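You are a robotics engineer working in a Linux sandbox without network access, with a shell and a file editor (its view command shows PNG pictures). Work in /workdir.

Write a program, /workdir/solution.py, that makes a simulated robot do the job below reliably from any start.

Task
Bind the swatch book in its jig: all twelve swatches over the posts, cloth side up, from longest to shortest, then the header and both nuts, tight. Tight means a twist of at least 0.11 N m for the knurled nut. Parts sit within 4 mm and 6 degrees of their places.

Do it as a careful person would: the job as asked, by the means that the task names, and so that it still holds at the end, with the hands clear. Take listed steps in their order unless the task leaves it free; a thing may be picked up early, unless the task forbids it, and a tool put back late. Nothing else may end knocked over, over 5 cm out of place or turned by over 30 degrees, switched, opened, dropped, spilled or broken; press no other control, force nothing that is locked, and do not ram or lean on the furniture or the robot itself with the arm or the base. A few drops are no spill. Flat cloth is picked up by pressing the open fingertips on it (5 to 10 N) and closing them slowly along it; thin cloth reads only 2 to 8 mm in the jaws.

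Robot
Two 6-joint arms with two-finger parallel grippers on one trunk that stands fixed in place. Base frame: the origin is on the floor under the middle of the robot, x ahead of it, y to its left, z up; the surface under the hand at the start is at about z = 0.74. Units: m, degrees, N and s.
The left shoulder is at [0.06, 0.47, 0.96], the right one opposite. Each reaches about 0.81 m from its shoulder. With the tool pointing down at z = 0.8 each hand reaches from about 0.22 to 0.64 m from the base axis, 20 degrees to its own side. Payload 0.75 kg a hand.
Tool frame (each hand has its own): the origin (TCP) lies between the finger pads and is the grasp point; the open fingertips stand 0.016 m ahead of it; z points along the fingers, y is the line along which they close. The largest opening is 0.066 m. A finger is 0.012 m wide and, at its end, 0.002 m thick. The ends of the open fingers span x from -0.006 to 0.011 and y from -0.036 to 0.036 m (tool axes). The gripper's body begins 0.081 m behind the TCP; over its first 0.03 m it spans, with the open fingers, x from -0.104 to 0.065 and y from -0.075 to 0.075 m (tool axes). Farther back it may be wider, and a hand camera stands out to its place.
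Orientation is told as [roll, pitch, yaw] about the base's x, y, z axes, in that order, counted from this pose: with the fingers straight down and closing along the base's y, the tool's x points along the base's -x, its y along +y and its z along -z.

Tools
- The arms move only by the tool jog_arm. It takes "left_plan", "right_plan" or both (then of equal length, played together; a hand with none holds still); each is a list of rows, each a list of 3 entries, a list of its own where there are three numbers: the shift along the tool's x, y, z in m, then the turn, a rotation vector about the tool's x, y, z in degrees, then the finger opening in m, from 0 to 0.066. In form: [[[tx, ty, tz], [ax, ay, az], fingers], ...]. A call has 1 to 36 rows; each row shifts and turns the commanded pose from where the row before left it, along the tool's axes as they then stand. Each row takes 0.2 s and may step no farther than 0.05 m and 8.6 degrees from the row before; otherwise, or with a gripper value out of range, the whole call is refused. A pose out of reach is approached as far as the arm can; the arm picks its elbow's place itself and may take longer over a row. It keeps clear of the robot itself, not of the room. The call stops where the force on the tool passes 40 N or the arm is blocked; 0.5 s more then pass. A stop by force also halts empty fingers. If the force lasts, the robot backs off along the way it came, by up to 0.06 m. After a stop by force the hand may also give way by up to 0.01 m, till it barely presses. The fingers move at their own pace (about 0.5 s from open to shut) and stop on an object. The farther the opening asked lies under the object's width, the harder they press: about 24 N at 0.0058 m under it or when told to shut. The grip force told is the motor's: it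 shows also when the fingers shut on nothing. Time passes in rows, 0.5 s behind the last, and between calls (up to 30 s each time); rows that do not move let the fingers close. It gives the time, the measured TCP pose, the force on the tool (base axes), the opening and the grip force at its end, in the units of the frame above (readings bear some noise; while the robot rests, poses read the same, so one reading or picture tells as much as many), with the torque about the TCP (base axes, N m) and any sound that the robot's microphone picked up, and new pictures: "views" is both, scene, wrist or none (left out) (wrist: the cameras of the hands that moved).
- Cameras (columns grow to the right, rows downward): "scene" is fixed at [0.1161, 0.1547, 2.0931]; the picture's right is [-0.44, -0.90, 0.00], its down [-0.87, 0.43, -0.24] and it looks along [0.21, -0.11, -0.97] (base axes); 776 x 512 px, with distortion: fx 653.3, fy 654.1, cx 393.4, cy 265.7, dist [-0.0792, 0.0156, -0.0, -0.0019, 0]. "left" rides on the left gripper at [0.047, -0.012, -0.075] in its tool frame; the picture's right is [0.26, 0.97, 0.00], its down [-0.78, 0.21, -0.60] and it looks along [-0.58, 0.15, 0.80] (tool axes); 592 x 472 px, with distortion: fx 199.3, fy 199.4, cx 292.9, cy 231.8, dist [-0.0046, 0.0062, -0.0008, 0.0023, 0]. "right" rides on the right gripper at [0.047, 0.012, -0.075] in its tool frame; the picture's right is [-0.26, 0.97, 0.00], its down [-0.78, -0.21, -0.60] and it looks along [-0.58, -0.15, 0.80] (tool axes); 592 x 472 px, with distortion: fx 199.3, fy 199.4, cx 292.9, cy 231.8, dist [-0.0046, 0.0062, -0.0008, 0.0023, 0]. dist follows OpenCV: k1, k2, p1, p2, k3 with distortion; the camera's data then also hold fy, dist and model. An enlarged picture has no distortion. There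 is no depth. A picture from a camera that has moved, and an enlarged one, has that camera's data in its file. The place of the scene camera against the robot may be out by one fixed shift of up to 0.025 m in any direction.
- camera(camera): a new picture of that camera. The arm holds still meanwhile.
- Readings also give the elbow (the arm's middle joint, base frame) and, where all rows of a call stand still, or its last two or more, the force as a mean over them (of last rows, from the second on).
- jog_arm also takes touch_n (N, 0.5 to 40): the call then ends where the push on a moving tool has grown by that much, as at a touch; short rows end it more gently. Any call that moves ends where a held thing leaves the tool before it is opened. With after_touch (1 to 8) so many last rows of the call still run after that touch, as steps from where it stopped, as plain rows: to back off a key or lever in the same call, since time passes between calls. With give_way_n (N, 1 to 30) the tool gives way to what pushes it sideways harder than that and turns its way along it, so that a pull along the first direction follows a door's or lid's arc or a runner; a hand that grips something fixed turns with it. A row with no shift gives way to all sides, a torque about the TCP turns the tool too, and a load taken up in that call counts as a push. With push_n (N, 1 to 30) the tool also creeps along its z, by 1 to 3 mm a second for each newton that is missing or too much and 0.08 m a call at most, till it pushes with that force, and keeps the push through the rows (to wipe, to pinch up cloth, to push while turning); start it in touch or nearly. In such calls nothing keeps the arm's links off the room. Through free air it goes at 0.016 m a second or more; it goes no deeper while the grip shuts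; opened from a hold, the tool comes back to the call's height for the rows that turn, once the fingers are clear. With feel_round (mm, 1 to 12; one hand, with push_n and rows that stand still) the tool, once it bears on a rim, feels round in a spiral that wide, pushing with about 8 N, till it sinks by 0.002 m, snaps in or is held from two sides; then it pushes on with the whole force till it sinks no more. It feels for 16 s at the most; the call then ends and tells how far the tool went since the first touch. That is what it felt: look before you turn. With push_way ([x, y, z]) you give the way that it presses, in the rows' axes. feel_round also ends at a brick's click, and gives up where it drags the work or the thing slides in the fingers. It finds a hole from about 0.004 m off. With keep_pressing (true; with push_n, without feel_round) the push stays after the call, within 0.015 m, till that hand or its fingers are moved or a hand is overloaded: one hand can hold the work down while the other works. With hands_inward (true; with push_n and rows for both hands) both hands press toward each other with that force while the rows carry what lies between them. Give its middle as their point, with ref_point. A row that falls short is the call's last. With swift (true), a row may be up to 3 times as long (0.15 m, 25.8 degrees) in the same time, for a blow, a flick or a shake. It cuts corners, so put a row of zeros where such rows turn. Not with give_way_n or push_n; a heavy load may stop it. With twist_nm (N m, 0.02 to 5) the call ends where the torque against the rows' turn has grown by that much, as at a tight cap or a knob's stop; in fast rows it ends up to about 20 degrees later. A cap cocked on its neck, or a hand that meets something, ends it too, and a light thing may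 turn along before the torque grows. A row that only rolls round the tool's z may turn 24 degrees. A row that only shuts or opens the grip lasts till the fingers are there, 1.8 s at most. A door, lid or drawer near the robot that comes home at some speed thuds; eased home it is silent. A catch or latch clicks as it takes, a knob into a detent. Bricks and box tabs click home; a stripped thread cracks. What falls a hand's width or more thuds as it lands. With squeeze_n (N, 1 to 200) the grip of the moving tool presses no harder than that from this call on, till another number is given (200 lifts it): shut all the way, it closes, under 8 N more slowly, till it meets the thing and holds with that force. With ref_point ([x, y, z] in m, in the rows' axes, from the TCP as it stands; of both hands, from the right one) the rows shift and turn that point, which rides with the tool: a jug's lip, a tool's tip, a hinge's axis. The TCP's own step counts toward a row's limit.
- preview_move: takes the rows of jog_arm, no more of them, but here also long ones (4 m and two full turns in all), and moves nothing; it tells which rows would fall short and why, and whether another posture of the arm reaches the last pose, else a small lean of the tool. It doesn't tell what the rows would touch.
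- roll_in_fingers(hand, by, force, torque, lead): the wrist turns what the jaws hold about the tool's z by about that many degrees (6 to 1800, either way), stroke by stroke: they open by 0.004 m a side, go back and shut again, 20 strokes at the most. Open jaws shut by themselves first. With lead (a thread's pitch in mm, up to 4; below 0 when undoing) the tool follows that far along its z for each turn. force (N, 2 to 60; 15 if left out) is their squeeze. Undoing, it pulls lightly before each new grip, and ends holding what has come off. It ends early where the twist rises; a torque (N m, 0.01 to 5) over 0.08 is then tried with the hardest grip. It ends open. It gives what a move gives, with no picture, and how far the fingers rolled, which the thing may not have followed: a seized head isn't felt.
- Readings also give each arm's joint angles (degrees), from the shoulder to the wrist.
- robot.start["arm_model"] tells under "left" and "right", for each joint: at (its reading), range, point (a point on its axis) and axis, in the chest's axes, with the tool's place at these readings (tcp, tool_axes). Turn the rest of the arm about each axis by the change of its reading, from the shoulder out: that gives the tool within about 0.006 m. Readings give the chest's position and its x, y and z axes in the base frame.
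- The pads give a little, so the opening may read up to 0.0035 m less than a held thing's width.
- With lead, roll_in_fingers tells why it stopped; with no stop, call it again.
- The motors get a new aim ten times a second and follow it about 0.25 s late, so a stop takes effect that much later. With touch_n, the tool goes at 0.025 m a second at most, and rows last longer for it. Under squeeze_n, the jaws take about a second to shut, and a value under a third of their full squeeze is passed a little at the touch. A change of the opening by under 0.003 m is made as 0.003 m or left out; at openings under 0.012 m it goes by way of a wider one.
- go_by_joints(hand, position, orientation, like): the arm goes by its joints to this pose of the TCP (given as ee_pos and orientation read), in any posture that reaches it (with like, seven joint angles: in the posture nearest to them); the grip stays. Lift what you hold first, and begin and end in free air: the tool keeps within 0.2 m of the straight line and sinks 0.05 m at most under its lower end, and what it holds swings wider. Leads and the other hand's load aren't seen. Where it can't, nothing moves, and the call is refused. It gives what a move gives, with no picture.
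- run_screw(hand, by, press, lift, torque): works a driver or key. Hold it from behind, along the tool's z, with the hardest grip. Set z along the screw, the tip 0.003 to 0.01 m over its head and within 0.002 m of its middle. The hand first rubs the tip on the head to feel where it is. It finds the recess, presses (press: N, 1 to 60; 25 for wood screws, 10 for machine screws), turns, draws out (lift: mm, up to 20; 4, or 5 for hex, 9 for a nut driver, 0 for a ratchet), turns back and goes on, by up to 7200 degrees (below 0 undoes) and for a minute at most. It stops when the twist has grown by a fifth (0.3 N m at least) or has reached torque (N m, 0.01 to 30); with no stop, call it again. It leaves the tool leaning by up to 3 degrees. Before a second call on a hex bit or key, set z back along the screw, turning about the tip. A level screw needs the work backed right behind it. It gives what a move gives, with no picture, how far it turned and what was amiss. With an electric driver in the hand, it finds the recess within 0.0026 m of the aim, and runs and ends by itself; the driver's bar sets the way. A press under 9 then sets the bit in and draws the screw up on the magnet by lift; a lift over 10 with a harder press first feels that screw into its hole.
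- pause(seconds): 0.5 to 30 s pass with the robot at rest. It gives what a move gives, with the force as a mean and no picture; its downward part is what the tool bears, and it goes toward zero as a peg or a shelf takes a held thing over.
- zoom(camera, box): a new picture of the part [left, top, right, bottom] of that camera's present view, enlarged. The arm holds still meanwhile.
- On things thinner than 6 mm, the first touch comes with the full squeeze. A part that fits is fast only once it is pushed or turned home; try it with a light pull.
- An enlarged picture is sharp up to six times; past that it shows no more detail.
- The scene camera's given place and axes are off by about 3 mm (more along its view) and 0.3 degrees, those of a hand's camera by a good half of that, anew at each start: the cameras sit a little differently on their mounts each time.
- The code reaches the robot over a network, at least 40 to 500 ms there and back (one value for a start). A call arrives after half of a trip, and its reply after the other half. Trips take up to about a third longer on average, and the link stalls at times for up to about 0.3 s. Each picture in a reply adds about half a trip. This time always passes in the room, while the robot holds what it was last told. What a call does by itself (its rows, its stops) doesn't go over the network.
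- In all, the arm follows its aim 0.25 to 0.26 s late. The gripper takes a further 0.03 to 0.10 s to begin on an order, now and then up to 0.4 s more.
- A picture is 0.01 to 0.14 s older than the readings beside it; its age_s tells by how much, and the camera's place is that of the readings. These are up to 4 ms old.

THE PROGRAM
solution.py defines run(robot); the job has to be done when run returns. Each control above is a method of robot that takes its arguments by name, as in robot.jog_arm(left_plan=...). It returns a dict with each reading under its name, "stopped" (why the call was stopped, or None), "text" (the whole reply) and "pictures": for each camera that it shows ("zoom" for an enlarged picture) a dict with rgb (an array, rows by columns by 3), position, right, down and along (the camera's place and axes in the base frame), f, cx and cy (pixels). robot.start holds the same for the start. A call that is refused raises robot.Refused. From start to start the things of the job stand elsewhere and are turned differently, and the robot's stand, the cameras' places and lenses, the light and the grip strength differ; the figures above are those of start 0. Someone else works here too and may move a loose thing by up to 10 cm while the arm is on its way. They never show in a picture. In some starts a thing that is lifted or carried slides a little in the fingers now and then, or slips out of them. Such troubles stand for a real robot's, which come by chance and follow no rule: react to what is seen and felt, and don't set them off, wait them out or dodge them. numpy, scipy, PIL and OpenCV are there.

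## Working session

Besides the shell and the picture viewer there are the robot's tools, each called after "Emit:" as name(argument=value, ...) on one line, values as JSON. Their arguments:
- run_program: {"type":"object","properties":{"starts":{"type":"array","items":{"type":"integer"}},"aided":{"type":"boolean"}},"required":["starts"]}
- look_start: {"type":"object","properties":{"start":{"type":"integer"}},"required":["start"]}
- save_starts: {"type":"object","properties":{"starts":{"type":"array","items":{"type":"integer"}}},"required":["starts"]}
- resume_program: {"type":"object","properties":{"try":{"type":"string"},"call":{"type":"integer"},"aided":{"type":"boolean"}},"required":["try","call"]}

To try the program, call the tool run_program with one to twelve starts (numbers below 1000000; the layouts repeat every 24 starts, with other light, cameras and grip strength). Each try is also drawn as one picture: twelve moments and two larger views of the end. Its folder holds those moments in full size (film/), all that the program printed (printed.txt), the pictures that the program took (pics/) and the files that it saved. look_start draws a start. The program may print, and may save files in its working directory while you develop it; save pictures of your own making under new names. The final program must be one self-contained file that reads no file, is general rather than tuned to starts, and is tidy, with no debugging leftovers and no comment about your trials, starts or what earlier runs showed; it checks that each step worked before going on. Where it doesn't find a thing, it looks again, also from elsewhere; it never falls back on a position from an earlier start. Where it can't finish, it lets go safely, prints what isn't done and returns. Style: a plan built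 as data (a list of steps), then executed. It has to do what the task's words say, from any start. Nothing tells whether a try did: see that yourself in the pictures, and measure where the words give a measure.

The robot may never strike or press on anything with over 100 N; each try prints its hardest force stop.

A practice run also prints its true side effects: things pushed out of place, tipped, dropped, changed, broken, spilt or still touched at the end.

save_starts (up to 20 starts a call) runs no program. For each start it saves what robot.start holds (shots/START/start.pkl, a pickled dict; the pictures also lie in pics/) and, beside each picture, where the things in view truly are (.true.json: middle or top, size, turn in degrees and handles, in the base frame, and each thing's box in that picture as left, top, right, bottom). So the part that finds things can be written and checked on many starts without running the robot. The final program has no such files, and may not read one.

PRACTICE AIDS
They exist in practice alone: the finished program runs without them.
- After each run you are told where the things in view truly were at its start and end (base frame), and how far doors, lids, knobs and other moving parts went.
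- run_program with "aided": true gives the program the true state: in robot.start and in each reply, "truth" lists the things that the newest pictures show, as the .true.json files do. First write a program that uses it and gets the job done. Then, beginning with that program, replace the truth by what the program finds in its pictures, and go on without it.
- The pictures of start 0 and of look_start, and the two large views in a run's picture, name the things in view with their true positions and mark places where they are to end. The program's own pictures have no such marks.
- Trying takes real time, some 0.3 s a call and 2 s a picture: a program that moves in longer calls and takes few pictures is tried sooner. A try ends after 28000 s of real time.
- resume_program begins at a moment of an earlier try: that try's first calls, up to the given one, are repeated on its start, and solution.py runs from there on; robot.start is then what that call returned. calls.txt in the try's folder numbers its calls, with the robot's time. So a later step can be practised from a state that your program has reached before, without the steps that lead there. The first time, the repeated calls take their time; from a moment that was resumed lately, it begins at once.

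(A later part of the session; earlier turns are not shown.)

```bash
cd /workdir && sed -n 620,1250p solution.py
```

```text
        path = [self.q + (q - self.q) * (k + 1) / count for k in range(count)]
        if stir:
            sway = np.linalg.pinv(J[:2] * (1, 0, 0, 0, 1, 0))
            path += [q + sway @ (np.cos(k * 0.8), np.sin(k * 0.8)) * stir * np.sin(np.pi * k / 24) for k in range(1, 25)]
        self.follow(path, free)

    def miss(self, T, point=(0, 0, 0)):
        return apply(self.pose, point) - apply(T, point)

    def settle(self, T, point=(0, 0, 0), across=0.001, height=0.002, tries=5):
        """Creeps till the point is at its place; tells whether it got there."""
        for attempt in range(tries + 1):
            miss = self.miss(T, point)
            askew = abs(turn_of(self.pose @ inv(T))[2]) * HOLE_Y
            if np.hypot(*miss[:2]) + askew < across and abs(miss[2]) < height:
                return True
            if attempt < tries:
                self.creep(T, point)
        return False


def enlarged(robot, camera, whole, points):
    """An enlarged picture of the part of a camera's view that holds the points."""
    uv = whole.project(points)
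    size = np.array([whole.width, whole.height], float)
    low, high = np.clip(uv.min(0), 0, size), np.clip(uv.max(0), 0, size)
    half = size / 2 * np.clip(((high - low) / size).max(), 1 / 6, 0.98)
    middle = np.clip((low + high) / 2, half, size - half)
    box = [int(v) for v in np.r_[middle - half, middle + half]]
    return View(robot.zoom(camera=camera, box=box)["pictures"]["zoom"])


# ---------------------------------------------------------------- the parts and how they look

CLEARLY, LEAST_MERIT = 0.85, {"swatch": 0.7, "header": 0.55, "nut": 0.7}


@dataclass(eq=False)
class Part:
    kind: str                 # "swatch", "header" or "nut"
    name: str
    length: float
    thick: float
    post: float = 0.0         # a nut's place across the book
    T: np.ndarray = None      # where it was last seen, None if that is not known
    placed: bool = False
    tint: np.ndarray = None   # a swatch's colour against the table's
    missed_at: np.ndarray = None          # where a hand's camera has looked for it in vain
    to_go: float = 0.0        # how far a nut on its post has yet to run down, by the count of its turns

    def corners(self, grow=0.0):
        if self.kind == "nut":
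            outline = arc((0, 0, 0), NUT_RADIUS + grow, 12)[:, :2]
        else:
            outline = [(x, y) for x in (HEAD + grow, HEAD - self.length - grow) for y in (-WIDTH / 2 - grow, WIDTH / 2 + grow)]
        return np.array([(x, y, z) for x, y in outline for z in (0, -self.thick)])

    def footprint(self):
        low, high = self.corners().min(0), self.corners().max(0)
        return np.array([(x, y, 0) for x in np.linspace(low[0], high[0], int(self.length / 0.008) + 2) for y in np.linspace(low[1], high[1], 7)])

    def middle(self):
        return np.array([0 if self.kind == "nut" else HEAD - self.length / 2, 0, 0])

    def toppled(self):
        return quarters_of(self.T) if self.kind == "nut" else 0


def pitched(angle):
    """A turn of a part's frame that lowers its tail."""
    return frame(turn((0, -angle, 0)))


def quarters_of(T):
    """By how many quarter turns a nut has toppled: one if it lies on its side, two if it stands on its head."""
    return round(tilt(T) / (90 * DEG))


def nut_at(T, quarters, yaw=0.0):
    """The pose of a nut with the same middle as at T, turned by yaw and toppled that far; its foot swings up toward its heading."""
    return level(*apply(T, FOOT / 2), heading(T) + yaw) @ pitched(90 * DEG * quarters) @ shift(*-FOOT / 2)


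def box_outline(front, back, half, sides="fblr", z=0.0):
    """The front, back, left and right edge of a level rectangle."""
    edges = []
    for name, a, b, outward in (("f", (front, -half), (front, half), (1, 0, 0)), ("b", (back, -half), (back, half), (-1, 0, 0)),
                                ("l", (back, half), (front, half), (0, 1, 0)), ("r", (back, -half), (front, -half), (0, -1, 0))):
        if name in sides:
            a, b = np.r_[a, z], np.r_[b, z]
            inset, count = 0.002 * unit(b - a), int(np.clip(np.linalg.norm(b - a) / 0.003, 6, 30))
            edges.append(line(a + inset, b - inset, outward, count))
    return np.vstack(edges)


def hole_rims(radius):
    return np.vstack([arc((0, y, 0), radius, 12, outward=-1) for y in (-HOLE_Y, HOLE_Y)])


def eye_in(view, T):
    return apply(inv(T), view.T[:3, 3])


def cloth_colour(view, T):
    return view.colour(T, np.linspace(-0.044, -0.018, 9), np.linspace(-0.022, 0.022, 15))


def swatch_edges(view, part, T):
    """Its holes, the outline of its head, and the sides, the tail and the front edge of its cloth."""
    cloth, tail = likeness(cloth_colour(view, T)), HEAD - part.length
    groups = [(hole_rims(SWATCH_HOLE), whiteness, 0.0001), (box_outline(HEAD, -HEAD, WIDTH / 2, "flr"), whiteness, 0.0001)]
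    groups += [(box_outline(-HEAD, tail, WIDTH / 2, sides), cloth, rough) for sides, rough in (("lr", 0.0003), ("b", 0.001), ("f", 0.0002))]
    return lambda pose: groups


def header_edges(view, part, T):
    """Its holes, the far edges of its top, and the upper and lower edges of the sides in view."""
    colour, box = view.colour(T, np.linspace(-0.008, 0.009, 7), np.linspace(-0.013, 0.013, 9)), (HEAD, HEAD - part.length, WIDTH / 2)
    x, y, _ = eye_in(view, T)
    near = [name for name, facing in zip("fblr", (x > box[0], x < box[1], y > box[2], y < -box[2])) if facing]
    groups = [(hole_rims(HEADER_HOLE), likeness(colour), 0.0001), (box_outline(*box, set("fblr") - set(near)), likeness(colour), 0.0001)]
    if near:
        groups += [(box_outline(*box, near), brightness, 0.0001), (box_outline(*box, near, BEVEL - part.thick), likeness(colour, 0.2), 0.0005)]
    return lambda pose: groups


def cylinder_sides(eye, centre, radius, top, bottom, count):
    """The two lines along which an upright cylinder turns away from the eye."""
    to_eye = eye[:2] - centre
    middle, half = np.arctan2(to_eye[1], to_eye[0]), np.arccos(min(radius / np.linalg.norm(to_eye), 1))
    rays = [np.array([np.cos(middle + s * half), np.sin(middle + s * half), 0]) for s in (-1, 1)]
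    return np.vstack([line(np.r_[centre, top] + radius * r, np.r_[centre, bottom] + radius * r, r, count) for r in rays]), middle, half


def nut_edges(view, part, T):
    """The rim of its top, and its sides with the rim of its foot; of a face that is turned away only the near part."""
    def groups(pose):
        eye = eye_in(view, pose)
        sides, middle, half = cylinder_sides(eye, np.zeros(2), NUT_RADIUS, -0.003, -NUT_HEIGHT + 0.003, 7)

        def rim(z, radius, count, faced):
            reach = np.pi if faced else 0.6 * half
            return arc((0, 0, z), radius, count, start=middle - reach, span=2 * reach)
        top = rim(0, NUT_RADIUS if eye[2] > 0.5 else NUT_CROWN, 24, eye[2] > 0.005)
        foot = rim(-NUT_HEIGHT, NUT_FOOT, 14, eye[2] < -NUT_HEIGHT - 0.005)
        return [(top, any_colour, 0.0001), (np.vstack([sides, foot]), any_colour, 0.0002)]
    return groups


def tip_edges(view):
    def groups(pose):
        sides, middle, _ = cylinder_sides(eye_in(view, pose), np.zeros(2), POST_RADIUS - 0.0001, -0.0015, -0.008, 10)
        return [(arc((0, 0, 0), POST_CROWN, 10, start=middle + np.pi - 1.3, span=2.6), any_colour, 0.00005), (sides, any_colour, 0.0001),
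                (arc((0, 0, 0), POST_CROWN, 8, start=middle - 1.3, span=2.6), any_colour, 0.0001)]
    return groups


def edges_of(view, part, T):
    return {"swatch": swatch_edges, "header": header_edges, "nut": nut_edges}[part.kind](view, part, T)


def fit_part(view, part, start, doubt, search, prior=None):
    """Fits a part's model. That tells nothing for a flat part seen edge-on, or for a nut of which only a rim shows."""
    fit = fit_pose(view, edges_of(view, part, start), start, doubt, search, prior)
    telling = fit.seen[1] > 0.25 if part.kind == "nut" else unit(eye_in(view, fit.T))[2] > np.sin(9 * DEG)
    return replace(fit, support=fit.support * telling)


def locate(view, part, expected, doubt, reach):
    """Fits a part that may be as far as reach from where it is expected."""
    starts = [expected] + align(view, edges_of(view, part, expected), expected, reach)
    return max((fit_part(view, part, start, doubt, 0.0015, expected) for start in starts), key=merit)


def best_pose(view, part, guesses, reach, least=None):
    """Tries pairs of a pose and its doubt, asking more of each later one; gives the best fit's pose, None if none will do."""
    best, least = None, least or LEAST_MERIT[part.kind]
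    for T, doubt in guesses:
        fit = locate(view, part, T, doubt, reach)
        if merit(fit) > CLEARLY:
            return fit.T
        if merit(fit) > least:
            best, least = fit.T, merit(fit)
        least += 0.008
    return best


def right_way_round(view, T):
    """The pose of a nut, end for end if the end that faces the camera shows so: only the foot has a hole."""
    facing = unit(eye_in(view, T) - FOOT / 2)[2]
    centre = FOOT * (facing < 0)
    face, hole = (np.concatenate([brightness(view.sample(view.project(arc(centre, r, 24)[:, :3], T))) for r in radii])
                  for radii in ((0.0048, 0.0058), (0.001, 0.002, 0.0028)))
    holed = np.percentile(hole, 20) < 0.6 * np.percentile(face, 30)
    return nut_at(T, 2 - quarters_of(T), np.pi) if abs(facing) > 0.2 and holed == (facing > 0) else nut_at(T, quarters_of(T))


def convincing(fit, least=0.6):
    """Whether the first two groups of edges, which tell what the thing is, were both found."""
    return bool(np.all(fit.seen[:2] > 0.35) and np.all(fit.support[:2] > least))


def fit_tip(view, header, y):
    """The place of the tip of the post that stands out of this hole of the header; None if it does not show."""
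    middle = levelled(header) @ shift(0, y, TIP_ABOVE_HEADER)
    away = unit((middle[:3, 3] - view.T[:3, 3]) * (1, 1, 0))
    fits = [fit_pose(view, tip_edges(view), shift(*(along * away + aside * np.cross(UP, away))) @ middle,
                     [0.001, 0.001, 0.0002, 1e-4, 1e-4, 1e-4], 0.0005, middle)
            for along in (-0.001, 0, 0.001) for aside in (-0.0005, 0.0005)]
    best = max(fits, key=merit)
    return best.T[:3, 3] if merit(best) > 0.72 and np.linalg.norm(gap(middle, best.T)[:2]) < 0.0025 else None


def sight_post(view, tip, reach):
    """How far to the left and up a post appears from this tip, found by its thread; None if it does not show."""
    grain, eye = 0.0001, eye_in(view, tip)
    upright = tip @ frame(turn((0, 90 * DEG, 0)))
    downs, lefts = np.arange(-0.002, 0.025, grain), np.arange(-0.006 - reach, 0.006 + reach, grain)
    values, seen, _ = view.patch(upright, downs, lefts)
    grey = values.mean(2)

    def along_post(img, top, bottom):
        rows = (downs > top) & (downs < bottom)
        return (img * seen)[rows].sum(0) / np.maximum(seen[rows].sum(0), 20)

    def beside(profile, offset):
        return [ndimage.shift(profile, side * offset / grain, order=1) for side in (-1, 1)]
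    ripple = ndimage.uniform_filter1d(grey, 10, axis=1)
    ripple = abs(ndimage.gaussian_filter1d(ripple, 1.5, axis=0) - ndimage.uniform_filter1d(ripple, 10, axis=0))
    ripple = ndimage.uniform_filter1d(along_post(np.tanh(ripple / 4), 0.004, 0.01), 45)
    edge = np.linalg.norm(ndimage.gaussian_filter(values, (8, 1.2, 0), order=(0, 1, 0)), axis=2)
    edge = along_post(np.tanh(edge / 6), 0.003, 0.025)
    radius = POST_RADIUS * np.hypot(*eye[:2]) / abs(eye[0]) - 0.00005
    score = np.sqrt(np.prod(beside(edge, radius), axis=0)) + ripple - np.mean(beside(ripple, 0.0052), axis=0)
    column = np.argmax(score * (abs(lefts) < reach))
    middle = abs(lefts - lefts[column]) < 0.0018
    shade = ndimage.uniform_filter1d(values[:, middle].mean(1), 20, axis=0)
    rough = ndimage.uniform_filter1d(abs(ndimage.gaussian_filter(grey, (1.2, 3), order=(1, 0)))[:, middle].mean(1), 20)
    step = np.linalg.norm(np.roll(shade, 10, axis=0) - np.roll(shade, -10, axis=0), axis=1) / np.sqrt(3)
    fall = (step + 4 * np.roll(rough, 8) - 12 * np.roll(rough, -14)) * ndimage.minimum_filter1d(seen[:, middle].all(1), 30)
    expected = THREAD_LENGTH + POST_RADIUS * eye[2] / np.hypot(*eye[:2])
    row = np.argmax(fall * (abs(downs - expected) < reach))
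    return None if score[column] < 0.45 or fall[row] < 12 else (lefts[column], expected - downs[row])


def fit_posts(view, posts, reach):
    """The pose of the posts' tips near the given one; None unless both show."""
    rows, sighted = list(np.diag(1 / np.array([0.002, 0.003, 0.001]))), [0, 0, 0]
    for y in (-HOLE_Y, HOLE_Y):
        tip = posts @ shift(y=y)
        found, eye = sight_post(view, tip, reach), eye_in(view, tip) + THREAD_LENGTH * UP
        if found is None:
            return None
        rows += [np.array([-eye[1] / eye[0], 1, 0]) / 0.0001, np.array([-eye[2] / eye[0], 0, 1]) / 0.0003]
        sighted += [found[0] / 0.0001, found[1] / 0.0003]
    offset, strain = np.linalg.lstsq(np.array(rows), sighted, rcond=None)[:2]
    return posts @ shift(*offset) if strain[0] < 40 else None


# ---------------------------------------------------------------- searching a level plane in a picture

CELL = 0.001


def doubt_of(depth, slope):
    """The doubt about a pose that a search has found."""
    return [0.03, 0.03, depth, slope, slope, 0.1]


def span(middle, half):
    return np.arange(middle - half, middle + half, CELL)


def find_heads(view, z, xs, ys):
    """Poses of white heads with two holes; which way each points is left open."""
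    values, seen, points = view.patch(shift(z=z), xs, ys)
    white = cv2.GaussianBlur(whiteness(values), (0, 0), 0.8)
    ring = np.min([np.roll(white, (round(6.2 * np.cos(a)), round(6.2 * np.sin(a))), (0, 1)) for a in np.arange(8) * np.pi / 4], axis=0)
    holes = peaks(cv2.GaussianBlur((ring - white) / (ring + 20) * seen * (ring > 70), (0, 0), 0.8), 0.08, 3)
    places, levels = points[tuple(holes.T)], ring[tuple(holes.T)]
    heads = []
    for i, j in np.argwhere(np.triu(abs(np.linalg.norm(places[:, None] - places, axis=2) - 2 * HOLE_Y) < 0.006)):
        across = places[i] - places[j]
        T = level(*(places[i] + places[j]) / 2, np.arctan2(-across[0], across[1]))
        between, shown, _ = view.patch(T, np.linspace(-0.008, 0.008, 9), np.linspace(-0.012, 0.012, 13))
        if shown.mean() > 0.6 and np.percentile(whiteness(between[shown]), 3) > 0.8 * min(levels[i], levels[j]):
            red, _, blue = np.median(between[shown], axis=0)
            if blue < 1.2 * red:
                heads.append(T)
    return heads


def cloth_length(view, T):
    """The length of a swatch with this head: as far as the first step in colour behind it."""
    xs = -np.arange(0.02, 0.19, CELL / 2)
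    values = view.patch(T, xs, np.linspace(-0.025, 0.025, 26))[0]
    values = ndimage.uniform_filter(values, (2, 5, 1))
    step = np.median(np.linalg.norm(values[6:] - values[:-6], axis=2), axis=1)
    first = np.argmax(step > 14 + 2 * np.median(step[:40]))
< truncated lines 300-362 >
...ubt):
    """Poses of what may be nuts, each with how much it looks like one."""
    values, seen, points = view.patch(shift(z=z), xs, ys)
    red, green, blue = np.moveaxis(values / table, -1, 0)
    brass = np.maximum(np.clip(((green - blue) / (green + blue + 0.05) - 0.12) / 0.15, 0, 1) * (red > 0.7 * green) * (green > 0.7),
                       np.clip((green - 1.55) / 0.2, 0, 1)) * seen
    radius = np.hypot(*np.mgrid[-15:16, -15:16]) * CELL
    top, ring = radius < NUT_RADIUS - CELL, (radius > NUT_RADIUS + CELL) & (radius < 0.015)
    score = cv2.filter2D(np.float32(brass), -1, np.float32(top / top.sum() - ring / ring.sum()))
    nuts, nut = [], Part("nut", "", 2 * NUT_RADIUS, NUT_HEIGHT)
    for at in peaks(score, 0.35, 8, 30):
        fit = fit_part(view, nut, level(*points[tuple(at)]), doubt[:3] + [1e-4] * 3, 0.002)
        inner, outer = (view.sample(view.project(arc((0, 0, 0), r, 24)[:, :3], fit.T)) for r in (0.005, 0.0105))
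        contrast = np.percentile(np.linalg.norm(inner - outer, axis=1), 15) / np.linalg.norm(table)
        nuts.append((score[tuple(at)] + fit.support[0] + 2 * min(contrast, 0.3), fit.T))
    return nuts


# ---------------------------------------------------------------- the table, seen from above

XS, YS = np.arange(0.12, 0.9, CELL), np.arange(-0.48, 0.64, CELL)
CARD_SLOPE, TRUNK_FRONT = 2.0, 0.165
LYING_FLAT, LYING_ANYHOW, SEEN_CLOSE = doubt_of(1e-4, 0.003), doubt_of(1e-4, 0.1), doubt_of(0.01, 0.15)


def overhead_view(robot):
    """One sharp picture of the work area, as the scene camera would take it looking straight down."""
    whole, plane = View(robot.camera(camera="scene")["pictures"]["scene"]), shift(z=RIBS)
    base, seen, _ = whole.patch(plane, XS, YS)
    total = np.float32(seen[..., None]) * 1e-3
    img = base * total
    for x in (0.32, 0.62):
        for y in (-0.27, 0.07, 0.41):
            corners = [(x + i * 0.19, y + j * 0.21, TABLE) for i in (-1, 1) for j in (-1, 1)]
            tile, shown, _ = enlarged(robot, "scene", whole, np.array(corners)).patch(plane, XS, YS)
            both = np.float32(shown & seen)[..., None]
            exposure = (cv2.blur(base * both, (61, 61)) + 0.1) / (cv2.blur(tile * both, (61, 61)) + 0.1)
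            share = cv2.distanceTransform(np.uint8(shown), cv2.DIST_L1, 3)[..., None]
            img, total = img + tile * exposure * share, total + share
    x, y, z = whole.T[:3, 3]
    return View(dict(rgb=img / (total + 1e-9), f=(z - RIBS) / CELL, cx=(y - YS[0]) / CELL, cy=(x - XS[0]) / CELL,
                     position=(x, y, z), right=(0, 1, 0), down=(1, 0, 0), along=-UP))


def like_table(ratio, slack=1.0):
    red, green, blue = np.moveaxis(np.log(ratio + 0.01), -1, 0)
    return (abs(red - green) < 0.09 * slack) & (abs(blue - green) < 0.13 * slack) & (green > -0.6) & (green < 0.35)


def table_colour(view):
    colours, seen, _ = view.patch(shift(z=TABLE), span(0.52, 0.25)[::4], span(0.07, 0.42)[::4])
    colours = colours[seen]
    colour = np.median(colours, axis=0)
    for slack in (2, 1):
        colour = np.median(colours[like_table(colours / colour, slack)], axis=0)
    return colour


def tint_of(colour, table):
    return np.zeros(3) if colour is None else np.log(colour / table + 0.2)


def find_card(view, table):
    """The outline of the leaning instruction card and the two ends of its foot; None if there is none."""
    values, _, points = view.patch(shift(z=TABLE), XS, YS)
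    pale = cv2.morphologyEx(np.uint8((values / table)[..., 2] > 1.55), cv2.MORPH_CLOSE, np.ones((4, 4)))
    labels, _ = ndimage.label(pale)
    areas = np.bincount(labels.ravel())[1:] * CELL ** 2
    if areas.max(initial=0) < 0.012:
        return None
    hull = cv2.convexHull(np.float32(points[labels == 1 + np.argmax(areas)][:, :2]))
    hull = cv2.approxPolyDP(hull, 0.004, True)[:, 0].astype(float)
    ends = max(zip(hull, np.roll(hull, 1, axis=0)), key=lambda e: abs(e[0][1] - e[1][1]) - 2 * (e[0][0] + e[1][0]))
    return np.c_[hull, np.full(len(hull), TABLE)], sorted(ends, key=lambda p: p[1])


def find_posts(view, table):
    """The pose of the posts' tips, from the back of the book in its jig."""
    values, seen, points = view.patch(shift(z=BACK_TOP), XS, YS)
    match, T = rectangles(navy(values / table) * seen, points, BACK_LENGTH, BACK_WIDTH, np.arange(-15, 16, 3) * DEG)[0]
    if match < 0.6:
        return None
    like = likeness(view.colour(T, span(0, 0.05), span(0, 0.02)))
    fit = fit_pose(view, lambda pose: [(box_outline(BACK_LENGTH / 2, -BACK_LENGTH / 2, BACK_WIDTH / 2), like, 0.0003)],
                   T, [0.01, 0.01, 1e-4, 1e-4, 1e-4, 0.05], 0.003)
    return fit.T @ shift(POSTS_AHEAD, 0, POST_TOP - BACK_TOP)


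def jig_bodies(grow=0.0):
    """Base plate, rim and posts, in the frame of the posts' tips."""
    boxes = [np.array([(i * (x + grow) - POSTS_AHEAD, j * (y + grow), z - POST_TOP) for i in (-1, 1) for j in (-1, 1) for z in (TABLE, top)])
             for x, y, top in ((0.112, 0.054, 0.748), (0.107, 0.049, RIBS))]
    return boxes + [post_corners(y, grow) for y in (-HOLE_Y, HOLE_Y)]


def post_corners(y, grow=0.0):
    return np.vstack([arc((0, y, z), POST_RADIUS + grow, 8)[:, :3] for z in (grow, BACK_TOP - POST_TOP)])


def seen_at_height(T, eye, z):
    """A pose, moved along the line of sight to this height."""
    ray = T[:3, 3] - eye
    return shift(*ray * (z - T[2, 3]) / ray[2]) @ T


def to_fit_colour(view, table, part):
    """Level poses in which a flat part would best cover what there is of its colour."""
    values, seen, points = view.patch(shift(z=RIBS + 0.015), XS, YS)
    ratio = cv2.GaussianBlur(values, (0, 0), 1) / table
    if part.kind == "header":
        own, white = navy(ratio), None
    elif part.tint is None:
        return []
    else:
        off = np.log(ratio + 0.2) - part.tint
        own = np.exp(-(np.linalg.norm(off - 0.6 * off.mean(-1, keepdims=True), axis=-1) / 0.22) ** 2)
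        white = np.clip((ratio[..., 2] - 1.5) / 0.2, 0, 1) * seen
    found = rectangles(own * seen, points, part.length, WIDTH, np.arange(0, 360, 9) * DEG, white)
    return [T @ shift(*-part.middle()) for match, T in found[:4] if match > 0.35]


def come_to_rest(part, T, eye, ground, tips):
    """The pose of a flat part that lies on the points of the ground and the tips which it hides from the eye at this pose."""
    middle, hidden = levelled(T) @ shift(*part.middle()), []
    for points, margin in ((ground, -0.003), (tips, 0.01)):
        x, y, _ = apply(inv(middle), eye + (points - eye) * (middle[2, 3] - eye[2]) / (points[:, 2:] - eye[2])).T
        hidden.append(np.c_[x, y, points[:, 2]][(abs(x) < part.length / 2 + margin) & (abs(y) < WIDTH / 2 + margin)])
    x, y, z = np.vstack(hidden + [(0, 0, TABLE)]).T
    ahead, aside, height = linprog((0, 0, 1), -np.c_[x, y, np.ones_like(x)], -z, bounds=[(-0.7, 0.7)] * 2 + [(0, None)]).x
    origin, front, left = (seen_at_height(middle @ shift(x, y), eye, height + part.thick + ahead * x + aside * y)[:3, 3]
                           for x, y in ((0, 0), (0.02, 0), (0, 0.02)))
    along, up = unit(front - origin), unit(np.cross(front - origin, left - origin))
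    return frame(np.c_[along, np.cross(up, along), up], origin) @ shift(*-part.middle())


def lies_at(part, T, place):
    return np.linalg.norm(apply(T, part.middle()) - apply(place, part.middle())) < 0.006


class Table:
    """What lies where, and how high things stand."""

    def __init__(self, robot):
        self.robot = robot
        self.swatches = [Part("swatch", "swatch %d" % (i + 1), length, SWATCH_THICK) for i, length in enumerate(SWATCH_LENGTHS)]
        self.header = Part("header", "the header", HEADER_LENGTH, HEADER_THICK)
        self.nuts = [Part("nut", "the %s nut" % name, 2 * NUT_RADIUS, NUT_HEIGHT, post) for name, post in (("left", HOLE_Y), ("right", -HOLE_Y))]
        self.parts = self.swatches + [self.header] + self.nuts
        self.posts = self.card = self.overhead = self.fixed = None
        self.top, self.bare = np.ones((len(XS), len(YS)), bool), np.zeros((len(XS), len(YS)), bool)
        self.slots = []           # the middles of the places where swatches lay on ribs
        self.lift = None          # what has to be added to the told height of the scene camera

    def swatch_of(self, length, tint=None):
        """The swatch that a length and a colour fit best; the colours are learnt as the swatches are first seen."""
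        def mismatch(part):
            by_colour = 1 if tint is None or part.tint is None else np.linalg.norm(tint - part.tint) / 0.12
            return by_colour + np.log1p(((part.length - length) / 0.004) ** 2)
        return min(self.swatches, key=mismatch)

    def from_above(self):
        """The view from above, with the colour of the table; the arms have to be out of the way."""
        view = overhead_view(self.robot)
        if self.lift is None:
            lengths = [length for _, length in find_swatches(view, RIBS + SWATCH_THICK, XS, YS, LYING_FLAT)]
            if len(lengths) < 4:
                raise Trouble("the swatches are not to be seen")
            true = sum(self.swatch_of(length).length for length in lengths)
            self.lift = (true / sum(lengths) - 1) * (view.T[2, 3] - RIBS)
        view.T[2, 3] += self.lift
        return view, table_colour(view)

    def survey(self):
        """Finds the loose parts anew."""
        view, colour = self.overhead = self.from_above()
        self.card = find_card(view, colour)
        if self.card:
            view.cover(self.card[0])
        if self.posts is None:
            self.posts = find_posts(view, colour)
        if self.posts is None:
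            raise Trouble("the jig is not to be seen")
        before = {part: part.T for part in self.parts if not part.placed}
        for part in before:
            part.T = None
        for doubt in (LYING_FLAT, LYING_ANYHOW):
            self.spot(view, colour, XS, YS, doubt)
        if self.fixed is not None:
            self.compare(view, colour, before)
        self.map_heights()

    def compare(self, view, colour, before):
        """Works out on what the parts that have moved have come to lie. A flat part that does not show may be covered."""
        eye, moved = view.T[:3, 3], {}
        for part in before:
            seen, part.T = part.T, before[part] if part.T is None and part.kind != "nut" else None
            for T in (T for other, T in before.items() if T is not None and other.length == part.length):
                if seen is not None and lies_at(part, seen_at_height(seen, eye, T[2, 3]), T):
                    part.T = seen_at_height(seen, eye, T[2, 3]) if tilt(T) < 2.5 * DEG else T
            if part.T is None:
                moved[part] = seen
        for part, seen in moved.items():
            if part.kind != "nut":
                part.T = self.place_of(view, part, to_fit_colour(view, colour, part) if seen is None else [seen])
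            elif seen is not None:
                part.T = seen_at_height(seen, eye, np.percentile(self.heights(part)[cells(apply(seen, part.footprint()))], 70) + part.thick)

    def place_of(self, view, part, outlines):
        """The pose of a flat part that shows at one of these outlines, on the ground or leaning on the posts; None if none fits."""
        ground = np.stack(list(np.meshgrid(XS, YS, indexing="ij")) + [self.heights(part)], -1)[::3, ::3].reshape(-1, 3)
        tips = apply(self.posts, [(0, -HOLE_Y, 0), (0, HOLE_Y, 0)])
        fits = [locate(view, part, come_to_rest(part, T, view.T[:3, 3], ground, tips[:count]), doubt_of(1e-4, 0.03), 0.012)
                for T in outlines for count in (0, 2)]
        best = max(fits, key=merit, default=None)
        return None if best is None or merit(best) < 0.55 else best.T if tilt(best.T) > 2.5 * DEG else levelled(best.T)

    def spot(self, view, colour, xs, ys, doubt):
        """Enters those parts in a picture whose places are not known; small ones may lie on larger ones, too."""
        missing = any(part.T is None for part in self.swatches)
        for T, length in find_swatches(view, RIBS + SWATCH_THICK, xs, ys, doubt) if missing else []:
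            tint = tint_of(cloth_colour(view, T), colour)
            part = self.swatch_of(length, tint)
            if part.T is None:
                part.T, part.tint = T, tint if part.tint is None else part.tint
        hidden = view.covered
        for on_top in (False, True):
            view.covered = hidden.copy()
            for part in self.parts:
                if part.T is not None and not (on_top and part.kind == "swatch"):
                    view.cover(part.corners(0.002), part.T)
            for body in jig_bodies(0.002)[2 * on_top:]:
                view.cover(body, self.posts)
            if self.header.T is None:
                self.header.T = find_header(view, self.header, colour, TABLE + HEADER_THICK, xs, ys, doubt)
            lost = [nut for nut in self.nuts if nut.T is None]
            if lost:
                found = self.likely_nuts(find_nuts(view, colour, TABLE + NUT_HEIGHT, xs, ys, doubt))
                for nut, T in zip(lost, sorted(found[:len(lost)], key=lambda T: -T[1, 3])):
                    nut.T = T
        view.covered = hidden

    def likely_nuts(self, candidates):
        """The poses that will do, the best first. Less is asked on bare table, where little can be mistaken for a nut."""
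        on_table = [(quality + 0.45 * (self.fixed is not None and self.fixed[cells(T[:3, 3])] < TABLE + 0.001), T)
                    for quality, T in candidates if self.top[cells(T[:3, 3])]]
        return [T for quality, T in sorted(on_table, key=lambda pair: -pair[0]) if quality > 1.75]

    def out_of_order(self):
        """The swatches whose cloth does not show, and end, at its place in the stack."""
        (view, colour), wrong = self.from_above(), False

        def tints(x, y):
            return np.array([tint_of(view.colour(self.seat(part), span(HEAD - part.length + x, 0.002), span(y, 0.006)), colour)
                             for part in self.swatches])
        for y in (-0.015, 0.015):
            inside, beyond = tints(0.005, y), tints(-0.005, y)
            places, owners = linear_sum_assignment(((inside[:, None] - [part.tint for part in self.swatches]) ** 2).sum(2))
            wrong |= (places != owners) | (np.linalg.norm(inside - beyond, axis=1) < 0.1)
        return [part for part, amiss in zip(self.swatches, wrong) if amiss]

    def map_heights(self):
        """Works out how high the fixed things stand; what has once been seen as bare table stays so."""
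        view, colour = self.overhead
        view.covered[:] = 0
        pictured = view.patch(shift(z=TABLE), XS, YS)[1]
        for part in self.parts:
            if part.T is not None and part.T[2, 3] - part.thick < TABLE + 0.005:
                view.cover(part.corners(0.003), part.T)
        for body in jig_bodies(0.003):
            view.cover(body, self.posts)
```

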